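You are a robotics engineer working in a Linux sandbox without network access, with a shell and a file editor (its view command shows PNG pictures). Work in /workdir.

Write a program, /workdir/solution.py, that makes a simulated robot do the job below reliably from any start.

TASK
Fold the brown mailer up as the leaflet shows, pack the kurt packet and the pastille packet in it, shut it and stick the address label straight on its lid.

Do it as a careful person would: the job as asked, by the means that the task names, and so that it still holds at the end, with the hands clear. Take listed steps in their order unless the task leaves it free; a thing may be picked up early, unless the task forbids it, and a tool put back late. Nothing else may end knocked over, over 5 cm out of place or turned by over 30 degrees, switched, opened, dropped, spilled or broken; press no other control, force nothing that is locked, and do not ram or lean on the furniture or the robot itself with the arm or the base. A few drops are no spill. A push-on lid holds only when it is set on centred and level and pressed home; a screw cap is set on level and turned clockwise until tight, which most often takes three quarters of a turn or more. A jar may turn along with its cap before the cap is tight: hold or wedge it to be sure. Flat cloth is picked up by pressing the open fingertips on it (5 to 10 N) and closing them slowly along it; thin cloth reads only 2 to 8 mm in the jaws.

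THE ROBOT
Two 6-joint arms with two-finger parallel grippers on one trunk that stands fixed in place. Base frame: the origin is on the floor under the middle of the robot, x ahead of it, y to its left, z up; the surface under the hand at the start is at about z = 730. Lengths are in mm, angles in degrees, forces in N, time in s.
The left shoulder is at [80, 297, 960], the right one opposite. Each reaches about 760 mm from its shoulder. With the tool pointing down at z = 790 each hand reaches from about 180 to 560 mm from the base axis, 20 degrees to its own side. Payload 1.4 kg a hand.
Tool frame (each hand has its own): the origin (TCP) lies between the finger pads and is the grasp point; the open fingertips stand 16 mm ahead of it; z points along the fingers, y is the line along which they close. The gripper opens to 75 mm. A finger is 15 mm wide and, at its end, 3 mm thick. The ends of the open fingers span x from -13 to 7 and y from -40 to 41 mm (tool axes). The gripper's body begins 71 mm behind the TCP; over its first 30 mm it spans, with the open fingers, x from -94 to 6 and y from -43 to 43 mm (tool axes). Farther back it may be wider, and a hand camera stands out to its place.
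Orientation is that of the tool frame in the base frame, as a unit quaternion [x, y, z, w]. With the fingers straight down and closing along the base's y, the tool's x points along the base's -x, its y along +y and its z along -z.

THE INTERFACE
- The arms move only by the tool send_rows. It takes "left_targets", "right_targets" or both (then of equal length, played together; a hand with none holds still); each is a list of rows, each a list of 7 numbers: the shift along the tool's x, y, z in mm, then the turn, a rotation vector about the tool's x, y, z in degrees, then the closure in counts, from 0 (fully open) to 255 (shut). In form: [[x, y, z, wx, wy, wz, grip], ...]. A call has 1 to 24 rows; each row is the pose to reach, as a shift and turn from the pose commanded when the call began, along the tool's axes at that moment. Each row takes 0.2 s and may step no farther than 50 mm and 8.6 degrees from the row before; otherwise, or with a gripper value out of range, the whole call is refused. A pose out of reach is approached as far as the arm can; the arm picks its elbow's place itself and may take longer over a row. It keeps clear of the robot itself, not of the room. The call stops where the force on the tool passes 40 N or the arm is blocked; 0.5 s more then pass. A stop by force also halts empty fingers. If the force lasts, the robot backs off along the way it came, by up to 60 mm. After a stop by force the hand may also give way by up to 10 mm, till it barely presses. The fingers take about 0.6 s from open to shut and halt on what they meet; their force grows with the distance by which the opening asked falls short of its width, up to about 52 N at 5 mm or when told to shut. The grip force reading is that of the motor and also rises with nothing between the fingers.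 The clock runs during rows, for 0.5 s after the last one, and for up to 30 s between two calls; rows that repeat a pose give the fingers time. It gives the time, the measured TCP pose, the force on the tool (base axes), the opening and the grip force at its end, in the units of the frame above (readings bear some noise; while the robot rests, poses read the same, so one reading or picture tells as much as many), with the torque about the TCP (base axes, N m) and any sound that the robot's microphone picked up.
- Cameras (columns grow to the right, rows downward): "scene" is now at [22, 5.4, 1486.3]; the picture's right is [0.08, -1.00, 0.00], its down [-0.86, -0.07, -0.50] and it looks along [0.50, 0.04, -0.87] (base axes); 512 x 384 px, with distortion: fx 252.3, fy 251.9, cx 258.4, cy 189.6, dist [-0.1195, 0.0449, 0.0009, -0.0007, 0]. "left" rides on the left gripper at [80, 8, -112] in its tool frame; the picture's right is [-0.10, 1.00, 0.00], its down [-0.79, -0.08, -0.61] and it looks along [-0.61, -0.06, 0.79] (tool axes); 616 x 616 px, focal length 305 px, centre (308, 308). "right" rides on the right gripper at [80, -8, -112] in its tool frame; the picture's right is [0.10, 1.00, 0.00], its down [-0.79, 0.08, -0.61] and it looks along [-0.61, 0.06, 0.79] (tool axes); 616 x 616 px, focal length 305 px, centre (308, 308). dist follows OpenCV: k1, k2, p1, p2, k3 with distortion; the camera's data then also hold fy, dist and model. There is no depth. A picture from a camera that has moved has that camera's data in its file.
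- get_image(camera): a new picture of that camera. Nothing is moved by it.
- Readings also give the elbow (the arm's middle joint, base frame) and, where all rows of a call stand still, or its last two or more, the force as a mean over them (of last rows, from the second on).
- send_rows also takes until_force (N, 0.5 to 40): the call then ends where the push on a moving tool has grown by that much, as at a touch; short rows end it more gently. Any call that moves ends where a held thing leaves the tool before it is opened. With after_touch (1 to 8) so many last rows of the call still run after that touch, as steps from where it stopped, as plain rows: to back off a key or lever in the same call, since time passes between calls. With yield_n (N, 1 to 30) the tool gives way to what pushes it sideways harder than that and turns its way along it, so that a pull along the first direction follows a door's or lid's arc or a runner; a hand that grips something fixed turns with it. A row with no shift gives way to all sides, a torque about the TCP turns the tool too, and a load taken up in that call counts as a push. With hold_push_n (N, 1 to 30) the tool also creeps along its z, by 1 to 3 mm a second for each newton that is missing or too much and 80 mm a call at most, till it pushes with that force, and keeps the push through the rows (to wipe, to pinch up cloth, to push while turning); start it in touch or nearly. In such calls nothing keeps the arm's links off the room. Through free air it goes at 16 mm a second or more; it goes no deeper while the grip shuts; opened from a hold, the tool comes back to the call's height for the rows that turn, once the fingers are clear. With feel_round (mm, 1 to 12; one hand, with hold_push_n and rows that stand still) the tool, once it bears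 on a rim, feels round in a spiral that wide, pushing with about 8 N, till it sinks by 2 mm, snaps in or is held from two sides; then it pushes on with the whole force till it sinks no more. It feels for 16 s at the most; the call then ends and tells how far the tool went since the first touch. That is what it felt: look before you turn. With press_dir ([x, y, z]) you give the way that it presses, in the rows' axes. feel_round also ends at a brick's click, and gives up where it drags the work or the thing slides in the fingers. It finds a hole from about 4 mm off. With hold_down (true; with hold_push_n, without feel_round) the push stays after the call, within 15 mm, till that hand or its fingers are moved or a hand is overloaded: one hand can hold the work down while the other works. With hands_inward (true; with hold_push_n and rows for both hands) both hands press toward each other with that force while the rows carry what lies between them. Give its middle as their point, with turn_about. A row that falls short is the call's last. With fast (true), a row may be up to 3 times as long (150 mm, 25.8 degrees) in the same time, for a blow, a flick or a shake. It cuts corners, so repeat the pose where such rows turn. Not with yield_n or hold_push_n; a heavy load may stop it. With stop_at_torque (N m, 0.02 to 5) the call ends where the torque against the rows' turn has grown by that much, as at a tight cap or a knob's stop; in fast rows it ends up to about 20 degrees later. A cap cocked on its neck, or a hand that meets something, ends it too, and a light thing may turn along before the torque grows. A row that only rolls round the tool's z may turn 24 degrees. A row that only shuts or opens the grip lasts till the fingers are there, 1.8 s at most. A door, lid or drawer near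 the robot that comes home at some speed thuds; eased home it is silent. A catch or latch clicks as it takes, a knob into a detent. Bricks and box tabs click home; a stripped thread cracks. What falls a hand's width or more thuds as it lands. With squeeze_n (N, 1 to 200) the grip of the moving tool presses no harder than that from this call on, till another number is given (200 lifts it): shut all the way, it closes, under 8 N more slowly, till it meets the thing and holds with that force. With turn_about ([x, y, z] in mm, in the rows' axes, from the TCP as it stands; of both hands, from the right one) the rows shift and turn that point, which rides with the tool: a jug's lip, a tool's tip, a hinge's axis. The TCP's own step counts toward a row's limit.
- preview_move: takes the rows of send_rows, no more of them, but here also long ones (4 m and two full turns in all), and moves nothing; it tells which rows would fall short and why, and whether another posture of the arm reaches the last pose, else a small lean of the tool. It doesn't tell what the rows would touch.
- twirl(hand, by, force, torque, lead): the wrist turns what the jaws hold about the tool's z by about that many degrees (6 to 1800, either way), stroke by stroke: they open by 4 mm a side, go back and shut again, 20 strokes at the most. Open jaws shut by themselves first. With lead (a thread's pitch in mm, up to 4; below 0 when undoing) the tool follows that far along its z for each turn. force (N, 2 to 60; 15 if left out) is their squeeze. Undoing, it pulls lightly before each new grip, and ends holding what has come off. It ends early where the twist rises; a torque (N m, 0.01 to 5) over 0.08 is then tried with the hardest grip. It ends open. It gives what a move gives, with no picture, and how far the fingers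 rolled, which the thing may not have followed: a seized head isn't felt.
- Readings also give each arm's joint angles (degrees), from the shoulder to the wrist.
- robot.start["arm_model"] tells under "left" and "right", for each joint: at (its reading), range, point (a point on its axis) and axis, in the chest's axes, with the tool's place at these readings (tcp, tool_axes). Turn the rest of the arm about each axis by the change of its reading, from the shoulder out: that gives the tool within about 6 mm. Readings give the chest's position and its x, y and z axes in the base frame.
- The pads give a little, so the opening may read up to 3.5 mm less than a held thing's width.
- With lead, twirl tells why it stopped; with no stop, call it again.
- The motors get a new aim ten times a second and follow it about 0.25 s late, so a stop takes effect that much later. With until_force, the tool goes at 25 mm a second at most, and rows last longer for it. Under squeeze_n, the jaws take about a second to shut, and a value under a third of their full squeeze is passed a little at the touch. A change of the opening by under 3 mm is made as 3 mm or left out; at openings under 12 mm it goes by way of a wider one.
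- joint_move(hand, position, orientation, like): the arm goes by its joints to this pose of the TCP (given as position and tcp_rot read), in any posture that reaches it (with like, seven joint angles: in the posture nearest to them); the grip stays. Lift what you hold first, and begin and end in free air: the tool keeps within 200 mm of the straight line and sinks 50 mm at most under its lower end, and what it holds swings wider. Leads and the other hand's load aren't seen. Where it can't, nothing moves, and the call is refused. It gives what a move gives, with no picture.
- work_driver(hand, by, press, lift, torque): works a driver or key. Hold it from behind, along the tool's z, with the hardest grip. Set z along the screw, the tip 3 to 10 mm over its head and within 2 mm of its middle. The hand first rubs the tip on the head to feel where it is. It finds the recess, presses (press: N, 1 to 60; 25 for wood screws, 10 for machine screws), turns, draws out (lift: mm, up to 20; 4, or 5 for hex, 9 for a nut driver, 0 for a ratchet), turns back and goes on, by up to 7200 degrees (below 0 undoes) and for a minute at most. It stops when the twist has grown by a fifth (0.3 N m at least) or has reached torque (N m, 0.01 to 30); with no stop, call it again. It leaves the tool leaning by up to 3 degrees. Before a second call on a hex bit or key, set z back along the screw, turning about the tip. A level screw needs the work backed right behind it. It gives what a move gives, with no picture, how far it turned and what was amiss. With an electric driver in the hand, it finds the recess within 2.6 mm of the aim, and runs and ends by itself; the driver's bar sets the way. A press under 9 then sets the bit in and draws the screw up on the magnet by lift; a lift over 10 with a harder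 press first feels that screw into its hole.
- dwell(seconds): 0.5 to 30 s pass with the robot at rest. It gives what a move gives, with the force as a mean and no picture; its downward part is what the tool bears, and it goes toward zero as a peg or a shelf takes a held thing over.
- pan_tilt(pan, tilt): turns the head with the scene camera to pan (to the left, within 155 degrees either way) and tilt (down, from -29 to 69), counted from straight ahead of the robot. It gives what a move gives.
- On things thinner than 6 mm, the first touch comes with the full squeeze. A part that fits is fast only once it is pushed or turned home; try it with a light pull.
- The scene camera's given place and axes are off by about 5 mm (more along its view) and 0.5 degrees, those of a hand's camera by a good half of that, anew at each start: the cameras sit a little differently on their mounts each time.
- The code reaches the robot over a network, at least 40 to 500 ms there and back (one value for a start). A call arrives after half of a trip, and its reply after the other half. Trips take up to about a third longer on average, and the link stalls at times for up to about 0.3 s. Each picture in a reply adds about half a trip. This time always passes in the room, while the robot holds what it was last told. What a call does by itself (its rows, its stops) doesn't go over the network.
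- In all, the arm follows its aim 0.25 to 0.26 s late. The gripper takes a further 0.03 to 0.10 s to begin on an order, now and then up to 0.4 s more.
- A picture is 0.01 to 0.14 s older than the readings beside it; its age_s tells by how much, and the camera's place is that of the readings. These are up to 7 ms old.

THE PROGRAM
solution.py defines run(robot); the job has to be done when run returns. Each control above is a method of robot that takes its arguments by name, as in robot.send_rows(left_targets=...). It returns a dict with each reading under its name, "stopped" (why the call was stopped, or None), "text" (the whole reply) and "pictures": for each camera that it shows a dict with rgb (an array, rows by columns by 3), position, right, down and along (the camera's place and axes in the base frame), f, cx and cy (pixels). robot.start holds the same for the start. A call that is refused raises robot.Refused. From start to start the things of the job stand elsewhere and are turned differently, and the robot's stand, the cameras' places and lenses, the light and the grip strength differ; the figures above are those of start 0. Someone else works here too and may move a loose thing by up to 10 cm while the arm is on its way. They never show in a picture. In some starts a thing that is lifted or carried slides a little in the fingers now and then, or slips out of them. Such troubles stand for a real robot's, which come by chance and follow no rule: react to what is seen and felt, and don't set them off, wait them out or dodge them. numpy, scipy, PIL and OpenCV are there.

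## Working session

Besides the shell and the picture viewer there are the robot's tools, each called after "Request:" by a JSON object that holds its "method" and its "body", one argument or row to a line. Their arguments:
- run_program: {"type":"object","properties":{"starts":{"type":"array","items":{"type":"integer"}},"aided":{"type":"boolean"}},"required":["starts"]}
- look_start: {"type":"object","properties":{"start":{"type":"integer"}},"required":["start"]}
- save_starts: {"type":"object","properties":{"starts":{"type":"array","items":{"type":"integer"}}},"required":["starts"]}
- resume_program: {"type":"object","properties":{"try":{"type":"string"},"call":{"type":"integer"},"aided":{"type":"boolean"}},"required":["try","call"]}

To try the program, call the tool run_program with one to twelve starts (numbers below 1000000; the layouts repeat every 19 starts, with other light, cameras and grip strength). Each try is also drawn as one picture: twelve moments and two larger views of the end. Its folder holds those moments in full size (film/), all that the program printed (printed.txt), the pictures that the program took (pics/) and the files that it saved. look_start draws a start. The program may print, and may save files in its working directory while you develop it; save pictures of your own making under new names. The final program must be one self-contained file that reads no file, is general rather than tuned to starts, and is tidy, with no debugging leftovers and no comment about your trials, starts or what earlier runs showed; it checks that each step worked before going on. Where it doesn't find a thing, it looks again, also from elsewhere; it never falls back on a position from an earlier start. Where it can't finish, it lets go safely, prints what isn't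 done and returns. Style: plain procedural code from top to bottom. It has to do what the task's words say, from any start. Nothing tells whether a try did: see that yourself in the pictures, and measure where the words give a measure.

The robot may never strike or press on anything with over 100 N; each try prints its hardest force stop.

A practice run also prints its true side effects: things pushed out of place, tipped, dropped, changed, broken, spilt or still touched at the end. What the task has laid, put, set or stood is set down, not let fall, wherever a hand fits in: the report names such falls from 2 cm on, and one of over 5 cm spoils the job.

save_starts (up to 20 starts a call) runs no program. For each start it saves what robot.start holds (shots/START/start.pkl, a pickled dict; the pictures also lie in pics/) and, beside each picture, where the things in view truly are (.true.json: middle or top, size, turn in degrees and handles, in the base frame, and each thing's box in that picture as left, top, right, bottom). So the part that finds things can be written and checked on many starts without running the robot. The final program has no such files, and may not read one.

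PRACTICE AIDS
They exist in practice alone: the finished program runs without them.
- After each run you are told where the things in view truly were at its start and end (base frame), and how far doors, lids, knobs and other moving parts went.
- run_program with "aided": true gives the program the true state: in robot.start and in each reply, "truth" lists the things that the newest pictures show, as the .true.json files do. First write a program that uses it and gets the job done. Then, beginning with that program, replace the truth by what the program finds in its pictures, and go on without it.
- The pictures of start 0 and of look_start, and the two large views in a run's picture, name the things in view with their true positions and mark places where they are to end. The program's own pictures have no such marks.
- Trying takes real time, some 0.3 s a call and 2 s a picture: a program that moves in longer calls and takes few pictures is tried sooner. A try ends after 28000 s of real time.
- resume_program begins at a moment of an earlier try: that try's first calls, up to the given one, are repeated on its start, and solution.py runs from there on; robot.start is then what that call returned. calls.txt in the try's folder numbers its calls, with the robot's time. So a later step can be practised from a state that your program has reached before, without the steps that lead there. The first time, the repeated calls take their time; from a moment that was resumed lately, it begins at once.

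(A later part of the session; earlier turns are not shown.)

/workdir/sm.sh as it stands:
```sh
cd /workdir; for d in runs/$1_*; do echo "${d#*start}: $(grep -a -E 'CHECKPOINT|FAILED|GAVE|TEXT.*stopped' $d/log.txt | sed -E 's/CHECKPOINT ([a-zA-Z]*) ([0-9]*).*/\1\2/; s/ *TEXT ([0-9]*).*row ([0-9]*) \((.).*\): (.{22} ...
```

Request:
{"method": "run_program", "body": {
  "starts": [251,253,254,255,256,258,259,262,264,267,271,276],
  "aided": true
}}

```text
start 251: the program ran to its end; ended at 688 s after 360 calls; force stops 1, the hardest at 40 N; side effects: none; picture: runs/074_start251/film.png
truly, at the start (base frame, mm): brown mailer middle [339.0, 92.0, 731.0], turned -81.0 degrees; kurt packet middle [417.0, 338.0, 740.0], turned -174.0 degrees; brown mailer inside top [343.0, 93.0, 733.0], turned -81.0 degrees; pastille packet middle [569.0, 345.0, 739.0], turned -27.0 degrees; address label middle [384.0, -403.0, 805.0], turned -77.0 degrees; brown mailer right front ear middle [265.0, -44.0, 731.0], turned to -0.0 degrees (shut 90.0, open 0.0); brown mailer left back ear middle [413.0, 229.0, 731.0], turned to 0.0 degrees (shut 90.0, open 0.0); brown mailer left wall top middle [313.0, 255.0, 731.0], turned to 0.0 degrees (shut 90.0, open 0.0); brown mailer left inner wall middle [308.0, 289.0, 731.0], turned to 0.0 degrees (shut 90.0, open 0.0); brown mailer left outer wall middle [319.0, 221.0, 731.0], turned to 0.0 degrees (shut 90.0, open 0.0); brown mailer right outer wall middle [359.0, -36.0, 731.0], turned to 0.0 degrees (shut 90.0, open 0.0); brown mailer right wall top middle [365.0, -70.0, 731.0], turned to 0.0 degrees (shut 90.0, open 0.0); brown mailer front wall middle [245.0, 78.0, 731.0], turned to 0.0 degrees (shut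 90.0, open 0.0); brown mailer right inner wall middle [370.0, -104.0, 731.0], turned to 0.0 degrees (shut 90.0, open 0.0); brown mailer left lid wing middle [510.0, 231.0, 731.0], turned to 0.0 degrees (shut 90.0, open 0.0); brown mailer left front ear middle [227.0, 200.0, 731.0], turned to -0.0 degrees (shut 90.0, open 0.0)
truly, at the end (base frame, mm): address label middle [456.0, 57.0, 794.0], turned -86.0 degrees; label feeder middle [416.0, -395.0, 767.0], turned -77.0 degrees
truly, parts that move: brown mailer right front ear turns from 90 (shut) to 0 (open) degrees: -0 at the start, -0.9 to 90 on the way, 89.6 at the end; brown mailer left back ear turns from 90 (shut) to 0 (open) degrees: 0 at the start, 0 to 90 on the way, 89.6 at the end; brown mailer left wall top turns from 90 (shut) to 0 (open) degrees: 0 at the start, -0.1 to 95.8 on the way, 89.1 at the end; brown mailer left inner wall turns from 90 (shut) to 0 (open) degrees: 0 at the start, 0 to 109.6 on the way, 90.2 at the end; brown mailer left outer wall turns from 90 (shut) to 0 (open) degrees: 0 at the start, 0 to 90.4 on the way, 89.6 at the end; brown mailer right outer wall turns from 90 (shut) to 0 (open) degrees: 0 at the start, -0.3 to 90.4 on the way, 89.6 at the end; brown mailer right wall top turns from 90 (shut) to 0 (open) degrees: 0 at the start, 0 to 99.4 on the way, 91.9 at the end; brown mailer front wall turns from 90 (shut) to 0 (open) degrees: 0 at the start, 0 to 93.5 on the way, 89.3 at the end

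start 253: the program ran to its end; ended at 841 s after 396 calls; force stops 1, the hardest at 44 N; side effects: none; picture: runs/074_start253/film.png
truly, at the start (base frame, mm): brown mailer middle [487.0, -114.0, 731.0], turned -131.0 degrees; kurt packet middle [380.0, 340.0, 740.0], turned 95.0 degrees; brown mailer inside top [490.0, -116.0, 733.0], turned -131.0 degrees; pastille packet middle [507.0, 196.0, 739.0], turned 40.0 degrees; address label middle [553.0, -481.0, 805.0], turned -81.0 degrees; brown mailer right wall top middle [380.0, -238.0, 731.0], turned to 0.0 degrees (shut 90.0, open 0.0); brown mailer right inner wall middle [357.0, -264.0, 731.0], turned to 0.0 degrees (shut 90.0, open 0.0); brown mailer right front ear middle [335.0, -146.0, 731.0], turned to -0.0 degrees (shut 90.0, open 0.0); brown mailer right outer wall middle [402.0, -212.0, 731.0], turned to 0.0 degrees (shut 90.0, open 0.0); brown mailer right back ear middle [478.0, -269.0, 731.0], turned to 0.0 degrees (shut 90.0, open 0.0); brown mailer front wall middle [415.0, -51.0, 731.0], turned to 0.0 degrees (shut 90.0, open 0.0); brown mailer back wall middle [560.0, -176.0, 731.0], turned to -0.0 degrees (shut 90.0, open 0.0); brown mailer left front ear middle [497.0, 41.0, 731.0], turned to -0.0 degrees (shut 90.0, open 0.0); brown mailer right lid wing middle [559.0, -322.0, 731.0], turned to 0.0 degrees (shut 90.0, open 0.0); brown mailer lid middle [631.0, -238.0, 731.0], turned to -0.0 degrees (shut 90.0, open 0.0); brown mailer left outer wall middle [572.0, -15.0, 731.0], turned to 0.0 degrees (shut 90.0, open 0.0)
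truly, at the end (base frame, mm): brown mailer middle [433.0, 116.0, 731.0], turned -110.0 degrees; kurt packet middle [459.0, 154.0, 743.0], turned 70.0 degrees; brown mailer inside top [436.0, 115.0, 733.0], turned -110.0 degrees; pastille packet middle [419.0, 51.0, 742.0], turned 70.0 degrees; address label middle [553.0, -481.0, 805.0], turned -81.0 degrees
truly, parts that move: brown mailer right wall top turns from 90 (shut) to 0 (open) degrees: 0 at the start, 0 to 99.7 on the way, 90.3 at the end; brown mailer right inner wall turns from 90 (shut) to 0 (open) degrees: 0 at the start, 0 to 108.2 on the way, 89 at the end; brown mailer right front ear turns from 90 (shut) to 0 (open) degrees: -0 at the start, -1.3 to 90 on the way, 89.6 at the end; brown mailer right outer wall turns from 90 (shut) to 0 (open) degrees: 0 at the start, -0.4 to 90.4 on the way, 89.6 at the end; brown mailer right back ear turns from 90 (shut) to 0 (open) degrees: 0 at the start, 0 to 92.6 on the way, 89.6 at the end; brown mailer front wall turns from 90 (shut) to 0 (open) degrees: 0 at the start, 0 to 94.4 on the way, 89.3 at the end; brown mailer back wall turns from 90 (shut) to 0 (open) degrees: -0 at the start, -0 to 91.2 on the way, 89.8 at the end; brown mailer left front ear turns from 90 (shut) to 0 (open) degrees: -0 at the start, -1.3 to 90 on the way, 89.6 at the end

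start 254: the program ran to its end; ended at 623 s after 367 calls; force stops 1, the hardest at 40 N; side effects: none; picture: runs/074_start254/film.png
truly, at the start (base frame, mm): brown mailer middle [516.0, -15.0, 731.0], turned 89.0 degrees; kurt packet middle [331.0, 389.0, 740.0], turned 134.0 degrees; brown mailer inside top [512.0, -15.0, 733.0], turned 89.0 degrees; pastille packet middle [338.0, 219.0, 739.0], turned -111.0 degrees; address label middle [314.0, -317.0, 805.0], turned -108.0 degrees; brown mailer left lid wing middle [323.0, -121.0, 731.0], turned to 0.0 degrees (shut 90.0, open 0.0); brown mailer right lid wing middle [328.0, 100.0, 731.0], turned to 0.0 degrees (shut 90.0, open 0.0); brown mailer right back ear middle [425.0, 111.0, 731.0], turned to 0.0 degrees (shut 90.0, open 0.0); brown mailer lid middle [326.0, -11.0, 731.0], turned to -0.0 degrees (shut 90.0, open 0.0); brown mailer left back ear middle [419.0, -137.0, 731.0], turned to 0.0 degrees (shut 90.0, open 0.0); brown mailer tuck flap middle [236.0, -9.0, 731.0], turned to -0.0 degrees (shut 90.0, open 0.0); brown mailer back wall middle [420.0, -13.0, 731.0], turned to -0.0 degrees (shut 90.0, open 0.0); brown mailer right wall top middle [520.0, 150.0, 731.0], turned to 0.0 degrees (shut 90.0, open 0.0); brown mailer right inner wall middle [520.0, 184.0, 731.0], turned to 0.0 degrees (shut 90.0, open 0.0); brown mailer right outer wall middle [519.0, 115.0, 731.0], turned to 0.0 degrees (shut 90.0, open 0.0); brown mailer left outer wall middle [513.0, -145.0, 731.0], turned to 0.0 degrees (shut 90.0, open 0.0)
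truly, at the end (base frame, mm): address label middle [459.0, 58.0, 794.0], turned -83.0 degrees; label feeder middle [346.0, -328.0, 767.0], turned -108.0 degrees
truly, parts that move: brown mailer left lid wing turns from 90 (shut) to 0 (open) degrees: 0 at the start, -0.8 to 93.4 on the way, 89.1 at the end; brown mailer right lid wing turns from 90 (shut) to 0 (open) degrees: 0 at the start, -0.3 to 95.2 on the way, 89 at the end; brown mailer right back ear turns from 90 (shut) to 0 (open) degrees: 0 at the start, 0 to 93 on the way, 89.6 at the end; brown mailer lid turns from 90 (shut) to 0 (open) degrees: -0 at the start, -0.7 to 91.2 on the way, 91.2 at the end; brown mailer left back ear turns from 90 (shut) to 0 (open) degrees: 0 at the start, 0 to 90.1 on the way, 89.6 at the end; brown mailer tuck flap turns from 90 (shut) to 0 (open) degrees: -0 at the start, -1.9 to 100.1 on the way, 88.4 at the end; brown mailer back wall turns from 90 (shut) to 0 (open) degrees: -0 at the start, -0 to 91.2 on the way, 91 at the end; brown mailer right wall top turns from 90 (shut) to 0 (open) degrees: 0 at the start, 0 to 99.3 on the way, 89.8 at the end

start 255: the program ran to its end; ended at 682 s after 363 calls; force stops 1, the hardest at 44 N; side effects: none; picture: runs/074_start255/film.png
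truly, at the start (base frame, mm): brown mailer middle [452.0, -290.0, 731.0], turned 11.0 degrees; kurt packet middle [418.0, 138.0, 740.0], turned 93.0 degrees; brown mailer inside top [451.0, -286.0, 733.0], turned 11.0 degrees; pastille packet middle [546.0, 114.0, 739.0], turned 90.0 degrees; address label middle [448.0, -530.0, 805.0], turned -114.0 degrees; brown mailer left lid wing middle [308.0, -123.0, 731.0], turned to 0.0 degrees (shut 90.0, open 0.0); brown mailer tuck flap middle [400.0, -15.0, 731.0], turned to -0.0 degrees (shut 90.0, open 0.0); brown mailer left wall top middle [290.0, -320.0, 731.0], turned to 0.0 degrees (shut 90.0, open 0.0); brown mailer left outer wall middle [324.0, -314.0, 731.0], turned to 0.0 degrees (shut 90.0, open 0.0); brown mailer left inner wall middle [256.0, -327.0, 731.0], turned to 0.0 degrees (shut 90.0, open 0.0); brown mailer left back ear middle [313.0, -220.0, 731.0], turned to 0.0 degrees (shut 90.0, open 0.0); brown mailer left front ear middle [348.0, -405.0, 731.0], turned to -0.0 degrees (shut 90.0, open 0.0); brown mailer lid middle [417.0, -104.0, 731.0], turned to -0.0 degrees (shut 90.0, open 0.0); brown mailer back wall middle [434.0, -196.0, 731.0], turned to -0.0 degrees (shut 90.0, open 0.0); brown mailer front wall middle [470.0, -384.0, 731.0], turned to 0.0 degrees (shut 90.0, open 0.0); brown mailer right lid wing middle [526.0, -82.0, 731.0], turned to 0.0 degrees (shut 90.0, open 0.0)
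truly, at the end (base frame, mm): address label middle [465.0, 47.0, 794.0], turned -93.0 degrees; label feeder middle [478.0, -544.0, 767.0], turned -114.0 degrees
truly, parts that move: brown mailer left lid wing turns from 90 (shut) to 0 (open) degrees: 0 at the start, -0.2 to 94 on the way, 89.1 at the end; brown mailer tuck flap turns from 90 (shut) to 0 (open) degrees: -0 at the start, -1.3 to 102.2 on the way, 88.3 at the end; brown mailer left wall top turns from 90 (shut) to 0 (open) degrees: 0 at the start, 0 to 82.4 on the way, 79.7 at the end; brown mailer left outer wall turns from 90 (shut) to 0 (open) degrees: 0 at the start, 0 to 90.4 on the way, 89.6 at the end; brown mailer left inner wall turns from 90 (shut) to 0 (open) degrees: 0 at the start, 0 to 115.5 on the way, 99.5 at the end; brown mailer left back ear turns from 90 (shut) to 0 (open) degrees: 0 at the start, 0 to 92.8 on the way, 89.6 at the end; brown mailer left front ear turns from 90 (shut) to 0 (open) degrees: -0 at the start, -1.3 to 90 on the way, 89.6 at the end; brown mailer lid turns from 90 (shut) to 0 (open) degrees: -0 at the start, -1.1 to 91.3 on the way, 91.3 at the end

start 256: the program ran to its end; ended at 623 s after 363 calls; force stops 2, the hardest at 46 N; side effects: none; picture: runs/074_start256/film.png
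truly, at the start (base frame, mm): brown mailer middle [459.0, -32.0, 731.0], turned 139.0 degrees; kurt packet middle [446.0, 298.0, 740.0], turned -68.0 degrees; brown mailer inside top [456.0, -35.0, 733.0], turned 139.0 degrees; pastille packet middle [685.0, 240.0, 739.0], turned 7.0 degrees; address label middle [534.0, -424.0, 805.0], turned -60.0 degrees; brown mailer lid middle [334.0, -175.0, 731.0], turned to -0.0 degrees (shut 90.0, open 0.0); brown mailer back wall middle [396.0, -104.0, 731.0], turned to -0.0 degrees (shut 90.0, open 0.0); brown mailer left lid wing middle [417.0, -249.0, 731.0], turned to 0.0 degrees (shut 90.0, open 0.0); brown mailer tuck flap middle [275.0, -243.0, 731.0], turned to -0.0 degrees (shut 90.0, open 0.0); brown mailer right inner wall middle [309.0, 99.0, 731.0], turned to 0.0 degrees (shut 90.0, open 0.0); brown mailer right wall top middle [335.0, 76.0, 731.0], turned to 0.0 degrees (shut 90.0, open 0.0); brown mailer right lid wing middle [250.0, -103.0, 731.0], turned to 0.0 degrees (shut 90.0, open 0.0); brown mailer right outer wall middle [361.0, 53.0, 731.0], turned to 0.0 degrees (shut 90.0, open 0.0); brown mailer left back ear middle [490.0, -184.0, 731.0], turned to 0.0 degrees (shut 90.0, open 0.0); brown mailer right back ear middle [304.0, -22.0, 731.0], turned to 0.0 degrees (shut 90.0, open 0.0); brown mailer right front ear middle [428.0, 120.0, 731.0], turned to -0.0 degrees (shut 90.0, open 0.0)
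truly, at the end (base frame, mm): address label middle [471.0, 39.0, 794.0], turned -92.0 degrees
truly, parts that move: brown mailer lid turns from 90 (shut) to 0 (open) degrees: -0 at the start, -0.6 to 91.2 on the way, 91.2 at the end; brown mailer back wall turns from 90 (shut) to 0 (open) degrees: -0 at the start, -0 to 91.2 on the way, 90.9 at the end; brown mailer left lid wing turns from 90 (shut) to 0 (open) degrees: 0 at the start, -1 to 94.2 on the way, 89 at the end; brown mailer tuck flap turns from 90 (shut) to 0 (open) degrees: -0 at the start, -1.8 to 99.8 on the way, 88.4 at the end; brown mailer right inner wall turns from 90 (shut) to 0 (open) degrees: 0 at the start, 0 to 106.6 on the way, 88 at the end; brown mailer right wall top turns from 90 (shut) to 0 (open) degrees: 0 at the start, 0 to 99.7 on the way, 91.4 at the end; brown mailer right lid wing turns from 90 (shut) to 0 (open) degrees: 0 at the start, -0.4 to 95.1 on the way, 89 at the end; brown mailer right outer wall turns from 90 (shut) to 0 (open) degrees: 0 at the start, -0.3 to 90.4 on the way, 89.6 at the end

start 258: the program ran to its end; ended at 632 s after 338 calls; force stops 0; side effects: none; picture: runs/074_start258/film.png
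truly, at the start (base frame, mm): brown mailer middle [418.0, -147.0, 731.0], turned -11.0 degrees; kurt packet middle [328.0, 293.0, 740.0], turned -153.0 degrees; brown mailer inside top [419.0, -143.0, 733.0], turned -11.0 degrees; pastille packet middle [469.0, 277.0, 739.0], turned 4.0 degrees; address label middle [314.0, -393.0, 805.0], turned -55.0 degrees; brown mailer left lid wing middle [345.0, 61.0, 731.0], turned to 0.0 degrees (shut 90.0, open 0.0); brown mailer left back ear middle [314.0, -31.0, 731.0], turned to 0.0 degrees (shut 90.0, open 0.0); brown mailer lid middle [454.0, 40.0, 731.0], turned to -0.0 degrees (shut 90.0, open 0.0); brown mailer back wall middle [436.0, -53.0, 731.0], turned to -0.0 degrees (shut 90.0, open 0.0); brown mailer tuck flap middle [470.0, 128.0, 731.0], turned to -0.0 degrees (shut 90.0, open 0.0); brown mailer left front ear middle [279.0, -216.0, 731.0], turned to -0.0 degrees (shut 90.0, open 0.0); label feeder middle [341.0, -375.0, 767.0], turned -55.0 degrees; brown mailer left outer wall middle [291.0, -122.0, 731.0], turned to 0.0 degrees (shut 90.0, open 0.0); brown mailer left wall top middle [256.0, -116.0, 731.0], turned to 0.0 degrees (shut 90.0, open 0.0); brown mailer front wall middle [401.0, -240.0, 731.0], turned to 0.0 degrees (shut 90.0, open 0.0); brown mailer left inner wall middle [223.0, -110.0, 731.0], turned to 0.0 degrees (shut 90.0, open 0.0)
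truly, at the end (base frame, mm): address label middle [451.0, 62.0, 794.0], turned -82.0 degrees; label feeder middle [341.0, -375.0, 767.0], turned -55.0 degrees
truly, parts that move: brown mailer left lid wing turns from 90 (shut) to 0 (open) degrees: 0 at the start, 0 to 95.3 on the way, 89.1 at the end; brown mailer left back ear turns from 90 (shut) to 0 (open) degrees: 0 at the start, 0 to 90.1 on the way, 89.6 at the end; brown mailer lid turns from 90 (shut) to 0 (open) degrees: -0 at the start, -0.6 to 91.3 on the way, 91.3 at the end; brown mailer back wall turns from 90 (shut) to 0 (open) degrees: -0 at the start, -0.1 to 91.2 on the way, 90.8 at the end; brown mailer tuck flap turns from 90 (shut) to 0 (open) degrees: -0 at the start, -2.1 to 99.9 on the way, 88.3 at the end; brown mailer left front ear turns from 90 (shut) to 0 (open) degrees: -0 at the start, -1 to 90 on the way, 89.6 at the end; brown mailer left outer wall turns from 90 (shut) to 0 (open) degrees: 0 at the start, -0.2 to 90.4 on the way, 89.7 at the end; brown mailer left wall top turns from 90 (shut) to 0 (open) degrees: 0 at the start, 0 to 80 on the way, 76.9 at the end

start 259: the program ran to its end; ended at 669 s after 378 calls; force stops 1, the hardest at 42 N; side effects: none; picture: runs/074_start259/film.png
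truly, at the start (base frame, mm): brown mailer middle [427.0, 150.0, 731.0], turned -168.0 degrees; kurt packet middle [365.0, 518.0, 740.0], turned 108.0 degrees; brown mailer inside top [428.0, 146.0, 733.0], turned -168.0 degrees; pastille packet middle [348.0, 385.0, 739.0], turned -83.0 degrees; address label middle [418.0, -325.0, 805.0], turned -64.0 degrees; brown mailer right back ear middle [326.0, 31.0, 731.0], turned to 0.0 degrees (shut 90.0, open 0.0); brown mailer right lid wing middle [360.0, -60.0, 731.0], turned to 0.0 degrees (shut 90.0, open 0.0); brown mailer right inner wall middle [233.0, 107.0, 731.0], turned to 0.0 degrees (shut 90.0, open 0.0); brown mailer right wall top middle [266.0, 115.0, 731.0], turned to 0.0 degrees (shut 90.0, open 0.0); brown mailer front wall middle [407.0, 243.0, 731.0], turned to 0.0 degrees (shut 90.0, open 0.0); brown mailer right outer wall middle [300.0, 122.0, 731.0], turned to 0.0 degrees (shut 90.0, open 0.0); brown mailer right front ear middle [286.0, 216.0, 731.0], turned to -0.0 degrees (shut 90.0, open 0.0); brown mailer back wall middle [448.0, 56.0, 731.0], turned to -0.0 degrees (shut 90.0, open 0.0); brown mailer lid middle [467.0, -36.0, 731.0], turned to -0.0 degrees (shut 90.0, open 0.0); brown mailer left front ear middle [528.0, 268.0, 731.0], turned to -0.0 degrees (shut 90.0, open 0.0); brown mailer tuck flap middle [487.0, -124.0, 731.0], turned to -0.0 degrees (shut 90.0, open 0.0)
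truly, at the end (base frame, mm): address label middle [463.0, 48.0, 802.0], turned -84.0 degrees; label feeder middle [447.0, -311.0, 767.0], turned -64.0 degrees
truly, parts that move: brown mailer right back ear turns from 90 (shut) to 0 (open) degrees: 0 at the start, 0 to 92.2 on the way, 89.6 at the end; brown mailer right lid wing turns from 90 (shut) to 0 (open) degrees: 0 at the start, 0 to 95.9 on the way, 88.8 at the end; brown mailer right inner wall turns from 90 (shut) to 0 (open) degrees: 0 at the start, -0.3 to 111.6 on the way, 89.2 at the end; brown mailer right wall top turns from 90 (shut) to 0 (open) degrees: 0 at the start, -0.5 to 99.4 on the way, 89.9 at the end; brown mailer front wall turns from 90 (shut) to 0 (open) degrees: 0 at the start, 0 to 93.4 on the way, 89.4 at the end; brown mailer right outer wall turns from 90 (shut) to 0 (open) degrees: 0 at the start, -0.1 to 90.4 on the way, 89.6 at the end; brown mailer right front ear turns from 90 (shut) to 0 (open) degrees: -0 at the start, -1.2 to 90 on the way, 89.6 at the end; brown mailer back wall turns from 90 (shut) to 0 (open) degrees: -0 at the start, -0 to 91.2 on the way, 91.1 at the end

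start 262: the program ran to its end; ended at 392 s after 215 calls; force stops 0; side effects: none; picture: runs/074_start262/film.png
truly, at the start (base frame, mm): brown mailer middle [391.0, -62.0, 731.0], turned 131.0 degrees; kurt packet middle [325.0, 248.0, 740.0], turned 111.0 degrees; brown mailer inside top [388.0, -65.0, 733.0], turned 131.0 degrees; pastille packet middle [373.0, 454.0, 739.0], turned -32.0 degrees; address label middle [295.0, -416.0, 805.0], turned -111.0 degrees; brown mailer back wall middle [319.0, -125.0, 731.0], turned to -0.0 degrees (shut 90.0, open 0.0); brown mailer right back ear middle [238.0, -31.0, 731.0], turned to 0.0 degrees (shut 90.0, open 0.0); brown mailer lid middle [248.0, -187.0, 731.0], turned to -0.0 degrees (shut 90.0, open 0.0); brown mailer right outer wall middle [305.0, 36.0, 731.0], turned to 0.0 degrees (shut 90.0, open 0.0); brown mailer right lid wing middle [174.0, -104.0, 731.0], turned to 0.0 degrees (shut 90.0, open 0.0); brown mailer right wall top middle [282.0, 62.0, 731.0], turned to 0.0 degrees (shut 90.0, open 0.0); brown mailer left back ear middle [401.0, -217.0, 731.0], turned to 0.0 degrees (shut 90.0, open 0.0); brown mailer right inner wall middle [260.0, 88.0, 731.0], turned to 0.0 degrees (shut 90.0, open 0.0); brown mailer front wall middle [462.0, 1.0, 731.0], turned to 0.0 degrees (shut 90.0, open 0.0); brown mailer right front ear middle [380.0, 93.0, 731.0], turned to -0.0 degrees (shut 90.0, open 0.0); brown mailer left outer wall middle [476.0, -160.0, 731.0], turned to 0.0 degrees (shut 90.0, open 0.0)
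truly, at the end (base frame, mm): brown mailer middle [385.0, 35.0, 754.0], turned -81.0 degrees; kurt packet middle [497.0, 375.0, 740.0], turned 85.0 degrees; brown mailer inside top [389.0, 36.0, 754.0], turned -81.0 degrees; pastille packet middle [373.0, 454.0, 739.0], turned -32.0 degrees; address label middle [295.0, -416.0, 805.0], turned -111.0 degrees; brown mailer front wall middle [324.0, 26.0, 808.0], turned to 67.2 degrees (shut 90.0, open 0.0); label feeder middle [326.0, -428.0, 767.0], turned -111.0 degrees; brown mailer left front ear middle [305.0, 148.0, 807.0], turned to -1.0 degrees (shut 90.0, open 0.0); brown mailer right outer wall middle [404.0, -93.0, 755.0], turned to 1.1 degrees (shut 90.0, open 0.0); brown mailer left outer wall middle [365.0, 164.0, 754.0], turned to 0.1 degrees (shut 90.0, open 0.0); brown mailer right inner wall middle [415.0, -162.0, 756.0], turned to -0.1 degrees (shut 90.0, open 0.0); brown mailer left wall top middle [360.0, 198.0, 754.0], turned to -0.0 degrees (shut 90.0, open 0.0); brown mailer left inner wall middle [355.0, 232.0, 754.0], turned to -0.0 degrees (shut 90.0, open 0.0); brown mailer back wall middle [474.0, 49.0, 740.0], turned to 36.0 degrees (shut 90.0, open 0.0); brown mailer right back ear middle [491.0, -74.0, 740.0], turned to 0.2 degrees (shut 90.0, open 0.0); brown mailer left back ear middle [455.0, 171.0, 740.0], turned to 0.3 degrees (shut 90.0, open 0.0)
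truly, parts that move: brown mailer back wall turns from 90 (shut) to 0 (open) degrees: -0 at the start, -0 to 51 on the way, 36 at the end; brown mailer right back ear turns from 90 (shut) to 0 (open) degrees: 0 at the start, 0 to 0.6 on the way, 0.2 at the end; brown mailer lid turns from 90 (shut) to 0 (open) degrees: -0 at the start, -1.1 to 24.7 on the way, 1.4 at the end; brown mailer right outer wall turns from 90 (shut) to 0 (open) degrees: 0 at the start, 0 to 1.5 on the way, 1.1 at the end; brown mailer right lid wing turns from 90 (shut) to 0 (open) degrees: 0 at the start, 0 to 0.8 on the way, 0.6 at the end; brown mailer right wall top turns from 90 (shut) to 0 (open) degrees: 0 at the start, 0 to 0 on the way, 0 at the end; brown mailer left back ear turns from 90 (shut) to 0 (open) degrees: 0 at the start, 0 to 0.6 on the way, 0.3 at the end; brown mailer right inner wall turns from 90 (shut) to 0 (open) degrees: 0 at the start, -0.1 to 0 on the way, -0.1 at the end

start 264: the program ran to its end; ended at 349 s after 179 calls; force stops 0; side effects: none; picture: runs/074_start264/film.png
truly, at the start (base frame, mm): brown mailer middle [356.0, -79.0, 731.0], turned -56.0 degrees; kurt packet middle [273.0, 404.0, 740.0], turned 1.0 degrees; brown mailer inside top [359.0, -77.0, 733.0], turned -56.0 degrees; pastille packet middle [418.0, 266.0, 739.0], turned 55.0 degrees; address label middle [298.0, -365.0, 805.0], turned -120.0 degrees; brown mailer front wall middle [277.0, -132.0, 731.0], turned to 0.0 degrees (shut 90.0, open 0.0); brown mailer left back ear middle [366.0, 76.0, 731.0], turned to 0.0 degrees (shut 90.0, open 0.0); brown mailer left lid wing middle [453.0, 119.0, 731.0], turned to 0.0 degrees (shut 90.0,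 open 0.0); brown mailer left front ear middle [209.0, -28.0, 731.0], turned to -0.0 degrees (shut 90.0, open 0.0); brown mailer left outer wall middle [284.0, 29.0, 731.0], turned to 0.0 degrees (shut 90.0, open 0.0); brown mailer back wall middle [435.0, -26.0, 731.0], turned to -0.0 degrees (shut 90.0, open 0.0); brown mailer left inner wall middle [246.0, 87.0, 731.0], turned to 0.0 degrees (shut 90.0, open 0.0); brown mailer right front ear middle [346.0, -234.0, 731.0], turned to -0.0 degrees (shut 90.0, open 0.0); brown mailer left wall top middle [265.0, 58.0, 731.0], turned to 0.0 degrees (shut 90.0, open 0.0); brown mailer right outer wall middle [428.0, -187.0, 731.0], turned to 0.0 degrees (shut 90.0, open 0.0); brown mailer right wall top middle [447.0, -216.0, 731.0], turned to 0.0 degrees (shut 90.0, open 0.0)
truly, at the end (base frame, mm): brown mailer middle [419.0, -31.0, 732.0], turned -88.0 degrees; kurt packet middle [273.0, 404.0, 740.0], turned 1.0 degrees; brown mailer inside top [423.0, -31.0, 733.0], turned -88.0 degrees; pastille packet middle [410.0, 378.0, 739.0], turned 89.0 degrees; address label middle [298.0, -365.0, 805.0], turned -120.0 degrees; brown mailer right front ear middle [372.0, -129.0, 770.0], turned to 85.9 degrees (shut 90.0, open 0.0); brown mailer front wall middle [343.0, -33.0, 760.0], turned to 67.4 degrees (shut 90.0, open 0.0); brown mailer right outer wall middle [422.0, -154.0, 751.0], turned to 38.6 degrees (shut 90.0, open 0.0); brown mailer right wall top middle [423.0, -181.0, 773.0], turned to 0.8 degrees (shut 90.0, open 0.0); brown mailer right back ear middle [495.0, -127.0, 772.0], turned to 82.7 degrees (shut 90.0, open 0.0); brown mailer right inner wall middle [424.0, -207.0, 795.0], turned to 0.9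 degrees (shut 90.0, open 0.0); brown mailer left front ear middle [339.0, 91.0, 759.0], turned to -1.1 degrees (shut 90.0, open 0.0); brown mailer back wall middle [509.0, -28.0, 749.0], turned to 33.2 degrees (shut 90.0, open 0.0); brown mailer left back ear middle [489.0, 68.0, 772.0], turned to 86.3 degrees (shut 90.0, open 0.0); brown mailer left inner wall middle [413.0, 168.0, 732.0], turned to 0.1 degrees (shut 90.0, open 0.0); brown mailer left wall top middle [414.0, 134.0, 732.0], turned to 0.1 degrees (shut 90.0, open 0.0)
truly, parts that move: brown mailer front wall turns from 90 (shut) to 0 (open) degrees: 0 at the start, 0 to 93.5 on the way, 67.4 at the end; brown mailer left back ear turns from 90 (shut) to 0 (open) degrees: 0 at the start, 0 to 87.6 on the way, 86.3 at the end; brown mailer left lid wing turns from 90 (shut) to 0 (open) degrees: 0 at the start, 0 to 0.4 on the way, 0.4 at the end; brown mailer left front ear turns from 90 (shut) to 0 (open) degrees: -0 at the start, -1.3 to 0.2 on the way, -1.1 at the end; brown mailer left outer wall turns from 90 (shut) to 0 (open) degrees: 0 at the start, 0 to 1 on the way, 0 at the end; brown mailer back wall turns from 90 (shut) to 0 (open) degrees: -0 at the start, -0.1 to 51.8 on the way, 33.2 at the end; brown mailer left inner wall turns from 90 (shut) to 0 (open) degrees: 0 at the start, 0 to 0.1 on the way, 0.1 at the end; brown mailer right front ear turns from 90 (shut) to 0 (open) degrees: -0 at the start, -1.3 to 88.2 on the way, 85.9 at the end

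start 267: the program ran to its end; ended at 546 s after 283 calls; force stops 0; side effects: none; picture: runs/074_start267/film.png
truly, at the start (base frame, mm): brown mailer middle [367.0, 29.0, 731.0], turned -131.0 degrees; kurt packet middle [306.0, 308.0, 740.0], turned -124.0 degrees; brown mailer inside top [370.0, 26.0, 733.0], turned -131.0 degrees; pastille packet middle [486.0, 340.0, 739.0], turned -49.0 degrees; address label middle [361.0, -331.0, 805.0], turned -74.0 degrees; label feeder middle [393.0, -323.0, 767.0], turned -74.0 degrees; brown mailer left front ear middle [377.0, 184.0, 731.0], turned to -0.0 degrees (shut 90.0, open 0.0); brown mailer front wall middle [296.0, 91.0, 731.0], turned to 0.0 degrees (shut 90.0, open 0.0); brown mailer left outer wall middle [453.0, 127.0, 731.0], turned to 0.0 degrees (shut 90.0, open 0.0); brown mailer left wall top middle [476.0, 153.0, 731.0], turned to 0.0 degrees (shut 90.0, open 0.0); brown mailer left inner wall middle [498.0, 179.0, 731.0], turned to 0.0 degrees (shut 90.0, open 0.0); brown mailer right front ear middle [215.0, -3.0, 731.0], turned to -0.0 degrees (shut 90.0, open 0.0); brown mailer left back ear middle [520.0, 60.0, 731.0], turned to 0.0 degrees (shut 90.0, open 0.0); brown mailer right lid wing middle [439.0, -180.0, 731.0], turned to 0.0 degrees (shut 90.0, open 0.0); brown mailer back wall middle [440.0, -34.0, 731.0], turned to -0.0 degrees (shut 90.0, open 0.0); brown mailer right outer wall middle [282.0, -69.0, 731.0], turned to 0.0 degrees (shut 90.0, open 0.0)
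truly, at the end (base frame, mm): brown mailer middle [427.0, -60.0, 771.0], turned -92.0 degrees; kurt packet middle [352.0, 416.0, 740.0], turned -114.0 degrees; pastille packet middle [533.0, 408.0, 739.0], turned -72.0 degrees; address label middle [361.0, -332.0, 805.0], turned -74.0 degrees; label feeder middle [392.0, -323.0, 767.0], turned -74.0 degrees; brown mailer right inner wall middle [460.0, -238.0, 821.0], turned to 0.3 degrees (shut 90.0, open 0.0)
truly, parts that move: brown mailer left front ear turns from 90 (shut) to 0 (open) degrees: -0 at the start, -1 to 90 on the way, 86.2 at the end; brown mailer front wall turns from 90 (shut) to 0 (open) degrees: 0 at the start, 0 to 93.8 on the way, 62.7 at the end; brown mailer left outer wall turns from 90 (shut) to 0 (open) degrees: 0 at the start, -0.3 to 90.5 on the way, 48.9 at the end; brown mailer left wall top turns from 90 (shut) to 0 (open) degrees: 0 at the start, -0.1 to 61.4 on the way, 29.7 at the end; brown mailer left inner wall turns from 90 (shut) to 0 (open) degrees: 0 at the start, 0 to 123 on the way, 59.2 at the end; brown mailer right front ear turns from 90 (shut) to 0 (open) degrees: -0 at the start, -1 to 89.5 on the way, 85.9 at the end; brown mailer left back ear turns from 90 (shut) to 0 (open) degrees: 0 at the start, 0 to 100.7 on the way, 86 at the end; brown mailer right lid wing turns from 90 (shut) to 0 (open) degrees: 0 at the start, 0 to 0.4 on the way, 0.3 at the end

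start 271: the program ran to its end; ended at 830 s after 424 calls; force stops 12, the hardest at 40 N; side effects: none; picture: runs/074_start271/film.png
truly, at the start (base frame, mm): brown mailer middle [429.0, 91.0, 731.0], turned -55.0 degrees; kurt packet middle [376.0, 366.0, 740.0], turned 24.0 degrees; brown mailer inside top [432.0, 94.0, 733.0], turned -55.0 degrees; pastille packet middle [571.0, 498.0, 739.0], turned 169.0 degrees; address label middle [495.0, -280.0, 805.0], turned -128.0 degrees; brown mailer left inner wall middle [314.0, 254.0, 731.0], turned to 0.0 degrees (shut 90.0, open 0.0); brown mailer left back ear middle [435.0, 247.0, 731.0], turned to 0.0 degrees (shut 90.0, open 0.0); brown mailer left wall top middle [334.0, 226.0, 731.0], turned to 0.0 degrees (shut 90.0, open 0.0); brown mailer left outer wall middle [354.0, 198.0, 731.0], turned to 0.0 degrees (shut 90.0, open 0.0); brown mailer left lid wing middle [521.0, 291.0, 731.0], turned to 0.0 degrees (shut 90.0, open 0.0); label feeder middle [521.0, -301.0, 767.0], turned -128.0 degrees; brown mailer left front ear middle [280.0, 138.0, 731.0], turned to -0.0 degrees (shut 90.0, open 0.0); brown mailer back wall middle [507.0, 146.0, 731.0], turned to -0.0 degrees (shut 90.0, open 0.0); brown mailer lid middle [584.0, 200.0, 731.0], turned to -0.0 degrees (shut 90.0, open 0.0); brown mailer tuck flap middle [657.0, 252.0, 731.0], turned to -0.0 degrees (shut 90.0, open 0.0); brown mailer front wall middle [351.0, 36.0, 731.0], turned to 0.0 degrees (shut 90.0, open 0.0)
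truly, at the end (base frame, mm): brown mailer middle [449.0, -73.0, 731.0], turned -160.0 degrees; kurt packet middle [477.0, -75.0, 743.0], turned 20.0 degrees; brown mailer inside top [450.0, -76.0, 733.0], turned -160.0 degrees; pastille packet middle [416.0, -94.0, 742.0], turned 19.0 degrees; address label middle [495.0, -280.0, 805.0], turned -128.0 degrees; brown mailer right lid wing middle [378.0, -191.0, 855.0], turned to 29.6 degrees (shut 90.0, open 0.0)
truly, parts that move: brown mailer left inner wall turns from 90 (shut) to 0 (open) degrees: 0 at the start, 0 to 108.7 on the way, 89.6 at the end; brown mailer left back ear turns from 90 (shut) to 0 (open) degrees: 0 at the start, 0 to 90 on the way, 89.6 at the end; brown mailer left wall top turns from 90 (shut) to 0 (open) degrees: 0 at the start, -0.1 to 90.2 on the way, 89.5 at the end; brown mailer left outer wall turns from 90 (shut) to 0 (open) degrees: 0 at the start, -0.5 to 90.4 on the way, 89.5 at the end; brown mailer left lid wing turns from 90 (shut) to 0 (open) degrees: 0 at the start, -0.8 to 91.3 on the way, 49.1 at the end; brown mailer left front ear turns from 90 (shut) to 0 (open) degrees: -0 at the start, -1.4 to 90 on the way, 89.6 at the end; brown mailer back wall turns from 90 (shut) to 0 (open) degrees: -0 at the start, -0 to 91.2 on the way, 89 at the end; brown mailer lid turns from 90 (shut) to 0 (open) degrees: -0 at the start, -37.2 to 58.2 on the way, -29.1 at the end

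start 276: the program ran to its end; ended at 644 s after 277 calls; force stops 0; side effects: none; picture: runs/074_start276/film.png
truly, at the start (base frame, mm): brown mailer middle [356.0, 103.0, 731.0], turned -91.0 degrees; kurt packet middle [402.0, 444.0, 740.0], turned -34.0 degrees; brown mailer inside top [360.0, 103.0, 733.0], turned -91.0 degrees; pastille packet middle [514.0, 293.0, 739.0], turned 78.0 degrees; address label middle [439.0, -247.0, 805.0], turned -73.0 degrees; brown mailer right front ear middle [259.0, -19.0, 731.0], turned to -0.0 degrees (shut 90.0, open 0.0); brown mailer right outer wall middle [353.0, -27.0, 731.0], turned to 0.0 degrees (shut 90.0, open 0.0); brown mailer right wall top middle [352.0, -62.0, 731.0], turned to 0.0 degrees (shut 90.0, open 0.0); brown mailer right inner wall middle [351.0, -96.0, 731.0], turned to 0.0 degrees (shut 90.0, open 0.0); brown mailer front wall middle [260.0, 105.0, 731.0], turned to 0.0 degrees (shut 90.0, open 0.0); brown mailer right back ear middle [447.0, -23.0, 731.0], turned to 0.0 degrees (shut 90.0, open 0.0); brown mailer left front ear middle [264.0, 228.0, 731.0], turned to -0.0 degrees (shut 90.0, open 0.0); brown mailer left wall top middle [359.0, 268.0, 731.0], turned to 0.0 degrees (shut 90.0, open 0.0); brown mailer left outer wall middle [359.0, 233.0, 731.0], turned to 0.0 degrees (shut 90.0, open 0.0); brown mailer left inner wall middle [360.0, 302.0, 731.0], turned to 0.0 degrees (shut 90.0, open 0.0); brown mailer back wall middle [451.0, 101.0, 731.0], turned to -0.0 degrees (shut 90.0, open 0.0)
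truly, at the end (base frame, mm): brown mailer middle [432.0, 168.0, 731.0], turned -87.0 degrees; kurt packet middle [397.0, 506.0, 740.0], turned -65.0 degrees; brown mailer inside top [436.0, 168.0, 733.0], turned -87.0 degrees; pastille packet middle [509.0, 488.0, 739.0], turned 90.0 degrees; address label middle [439.0, -247.0, 805.0], turned -73.0 degrees; brown mailer left wall top middle [427.0, 263.0, 795.0], turned to 86.0 degrees (shut 90.0, open 0.0); brown mailer left lid wing middle [497.0, 282.0, 858.0], turned to 0.3 degrees (shut 90.0, open 0.0); brown mailer left inner wall middle [427.0, 259.0, 764.0], turned to 93.4 degrees (shut 90.0, open 0.0)
truly, parts that move: brown mailer right front ear turns from 90 (shut) to 0 (open) degrees: -0 at the start, -1.3 to 88.6 on the way, 84.7 at the end; brown mailer right outer wall turns from 90 (shut) to 0 (open) degrees: 0 at the start, -0.1 to 41.1 on the way, 30 at the end; brown mailer right wall top turns from 90 (shut) to 0 (open) degrees: 0 at the start, -0.2 to 1.4 on the way, -0.2 at the end; brown mailer right inner wall turns from 90 (shut) to 0 (open) degrees: 0 at the start, -0.1 to 1.4 on the way, 0.2 at the end; brown mailer front wall turns from 90 (shut) to 0 (open) degrees: 0 at the start, 0 to 92.4 on the way, 89.9 at the end; brown mailer right back ear turns from 90 (shut) to 0 (open) degrees: 0 at the start, 0 to 94.7 on the way, 85.5 at the end; brown mailer left front ear turns from 90 (shut) to 0 (open) degrees: -0 at the start, -1.3 to 90 on the way, 89.6 at the end; brown mailer left wall top turns from 90 (shut) to 0 (open) degrees: 0 at the start, -0.1 to 87.6 on the way, 86 at the end
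```

```bash
cd /workdir; sh sm.sh 074
```

```text
251: ready147 front203 back235 carry254 sideR302 shift317 STOP333r ! an arm met something ! {left front ear: 86, left back ear: 1} sideL377 lockL421 lockR461 pack519 wings552 shut612 label683 clear686 
253: ready208 front269 back304 carry326 sideR379 shift397 sideL450 STOP489l lockL528 lockR569 pack627 wings678 STOP729r ! an arm met something ! {lid: 24} STOP829l GAVE UP the mailer would not slide into place 840.1 None 
254: ready116 front170 back198 carry216 sideR259 shift273 STOP287r ! an arm met something ! {left front ear: 88, left back ear: 1} sideL327 lockL368 lockR405 pack472 wings502 STOP538r shut558 label619 clear622 
255: ready139 front195 back226 carry245 sideR292 shift307 sideL354 lockL411 STOP437r lockR455 pack505 wings538 shut596 label677 clear680 
256: STOP66r ready128 front180 back209 carry227 sideR270 shift284 sideL328 lockL369 STOP392r lockR407 pack465 wings496 shut547 label619 clear622 
258: ready122 front177 back208 carry227 sideR274 shift289 sideL335 lockL379 lockR417 pack469 wings501 STOP539r shut561 label627 clear631 
259: ready134 front188 back217 carry236 sideR295 shift310 sideL355 STOP388l lockL421 lockR457 pack508 wings540 STOP577r shut600 label665 clear668 
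262: ready200 front274 back306 ! stage an arm met something on its way GAVE UP an arm met something on its way 392.3 None 
264: ready127 front186 back220 carry240 sideR290 shift307 ! an arm met something on its way ! {left front ear: 87, left back ear: 0} ! {left front ear: 7, left back ear: 87} ! an arm met something on its way ! {left front ear: -5, left back ear: 87} GAVE UP an ear stays out 347.6 None 
267: ready147 front202 back232 carry251 sideR297 shift312 sideL357 ! lock ! the left hand missed its grip ! lock ! the right hand missed its grip ! lock ! the left hand missed its grip ! lock ! the right hand missed its grip ! lock GAVE UP a side wall would not lock 545.4 None 
271: ready121 front178 back210 carry231 sideR294 shift310 sideL358 lockL403 lockR444 STOP506l STOP508l STOP510l STOP514l STOP552l STOP554l STOP557l STOP561l STOP601l STOP603l STOP605l STOP608l pack681 wings715 STOP761r ! an arm met something ! {lid: 26} GAVE UP the mailer would not slide into place 829.5 None 
276: ready180 front245 back283 carry306 sideR381 shift400 sideL456 lockL507 ! an arm met something on its way ! lock ! the left hand missed its grip ! lock ! the left hand missed its grip ! lock ! the left hand missed its grip ! lock ! the left hand missed its grip ! lock GAVE UP a side wall would not lock 642.6 None 
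```

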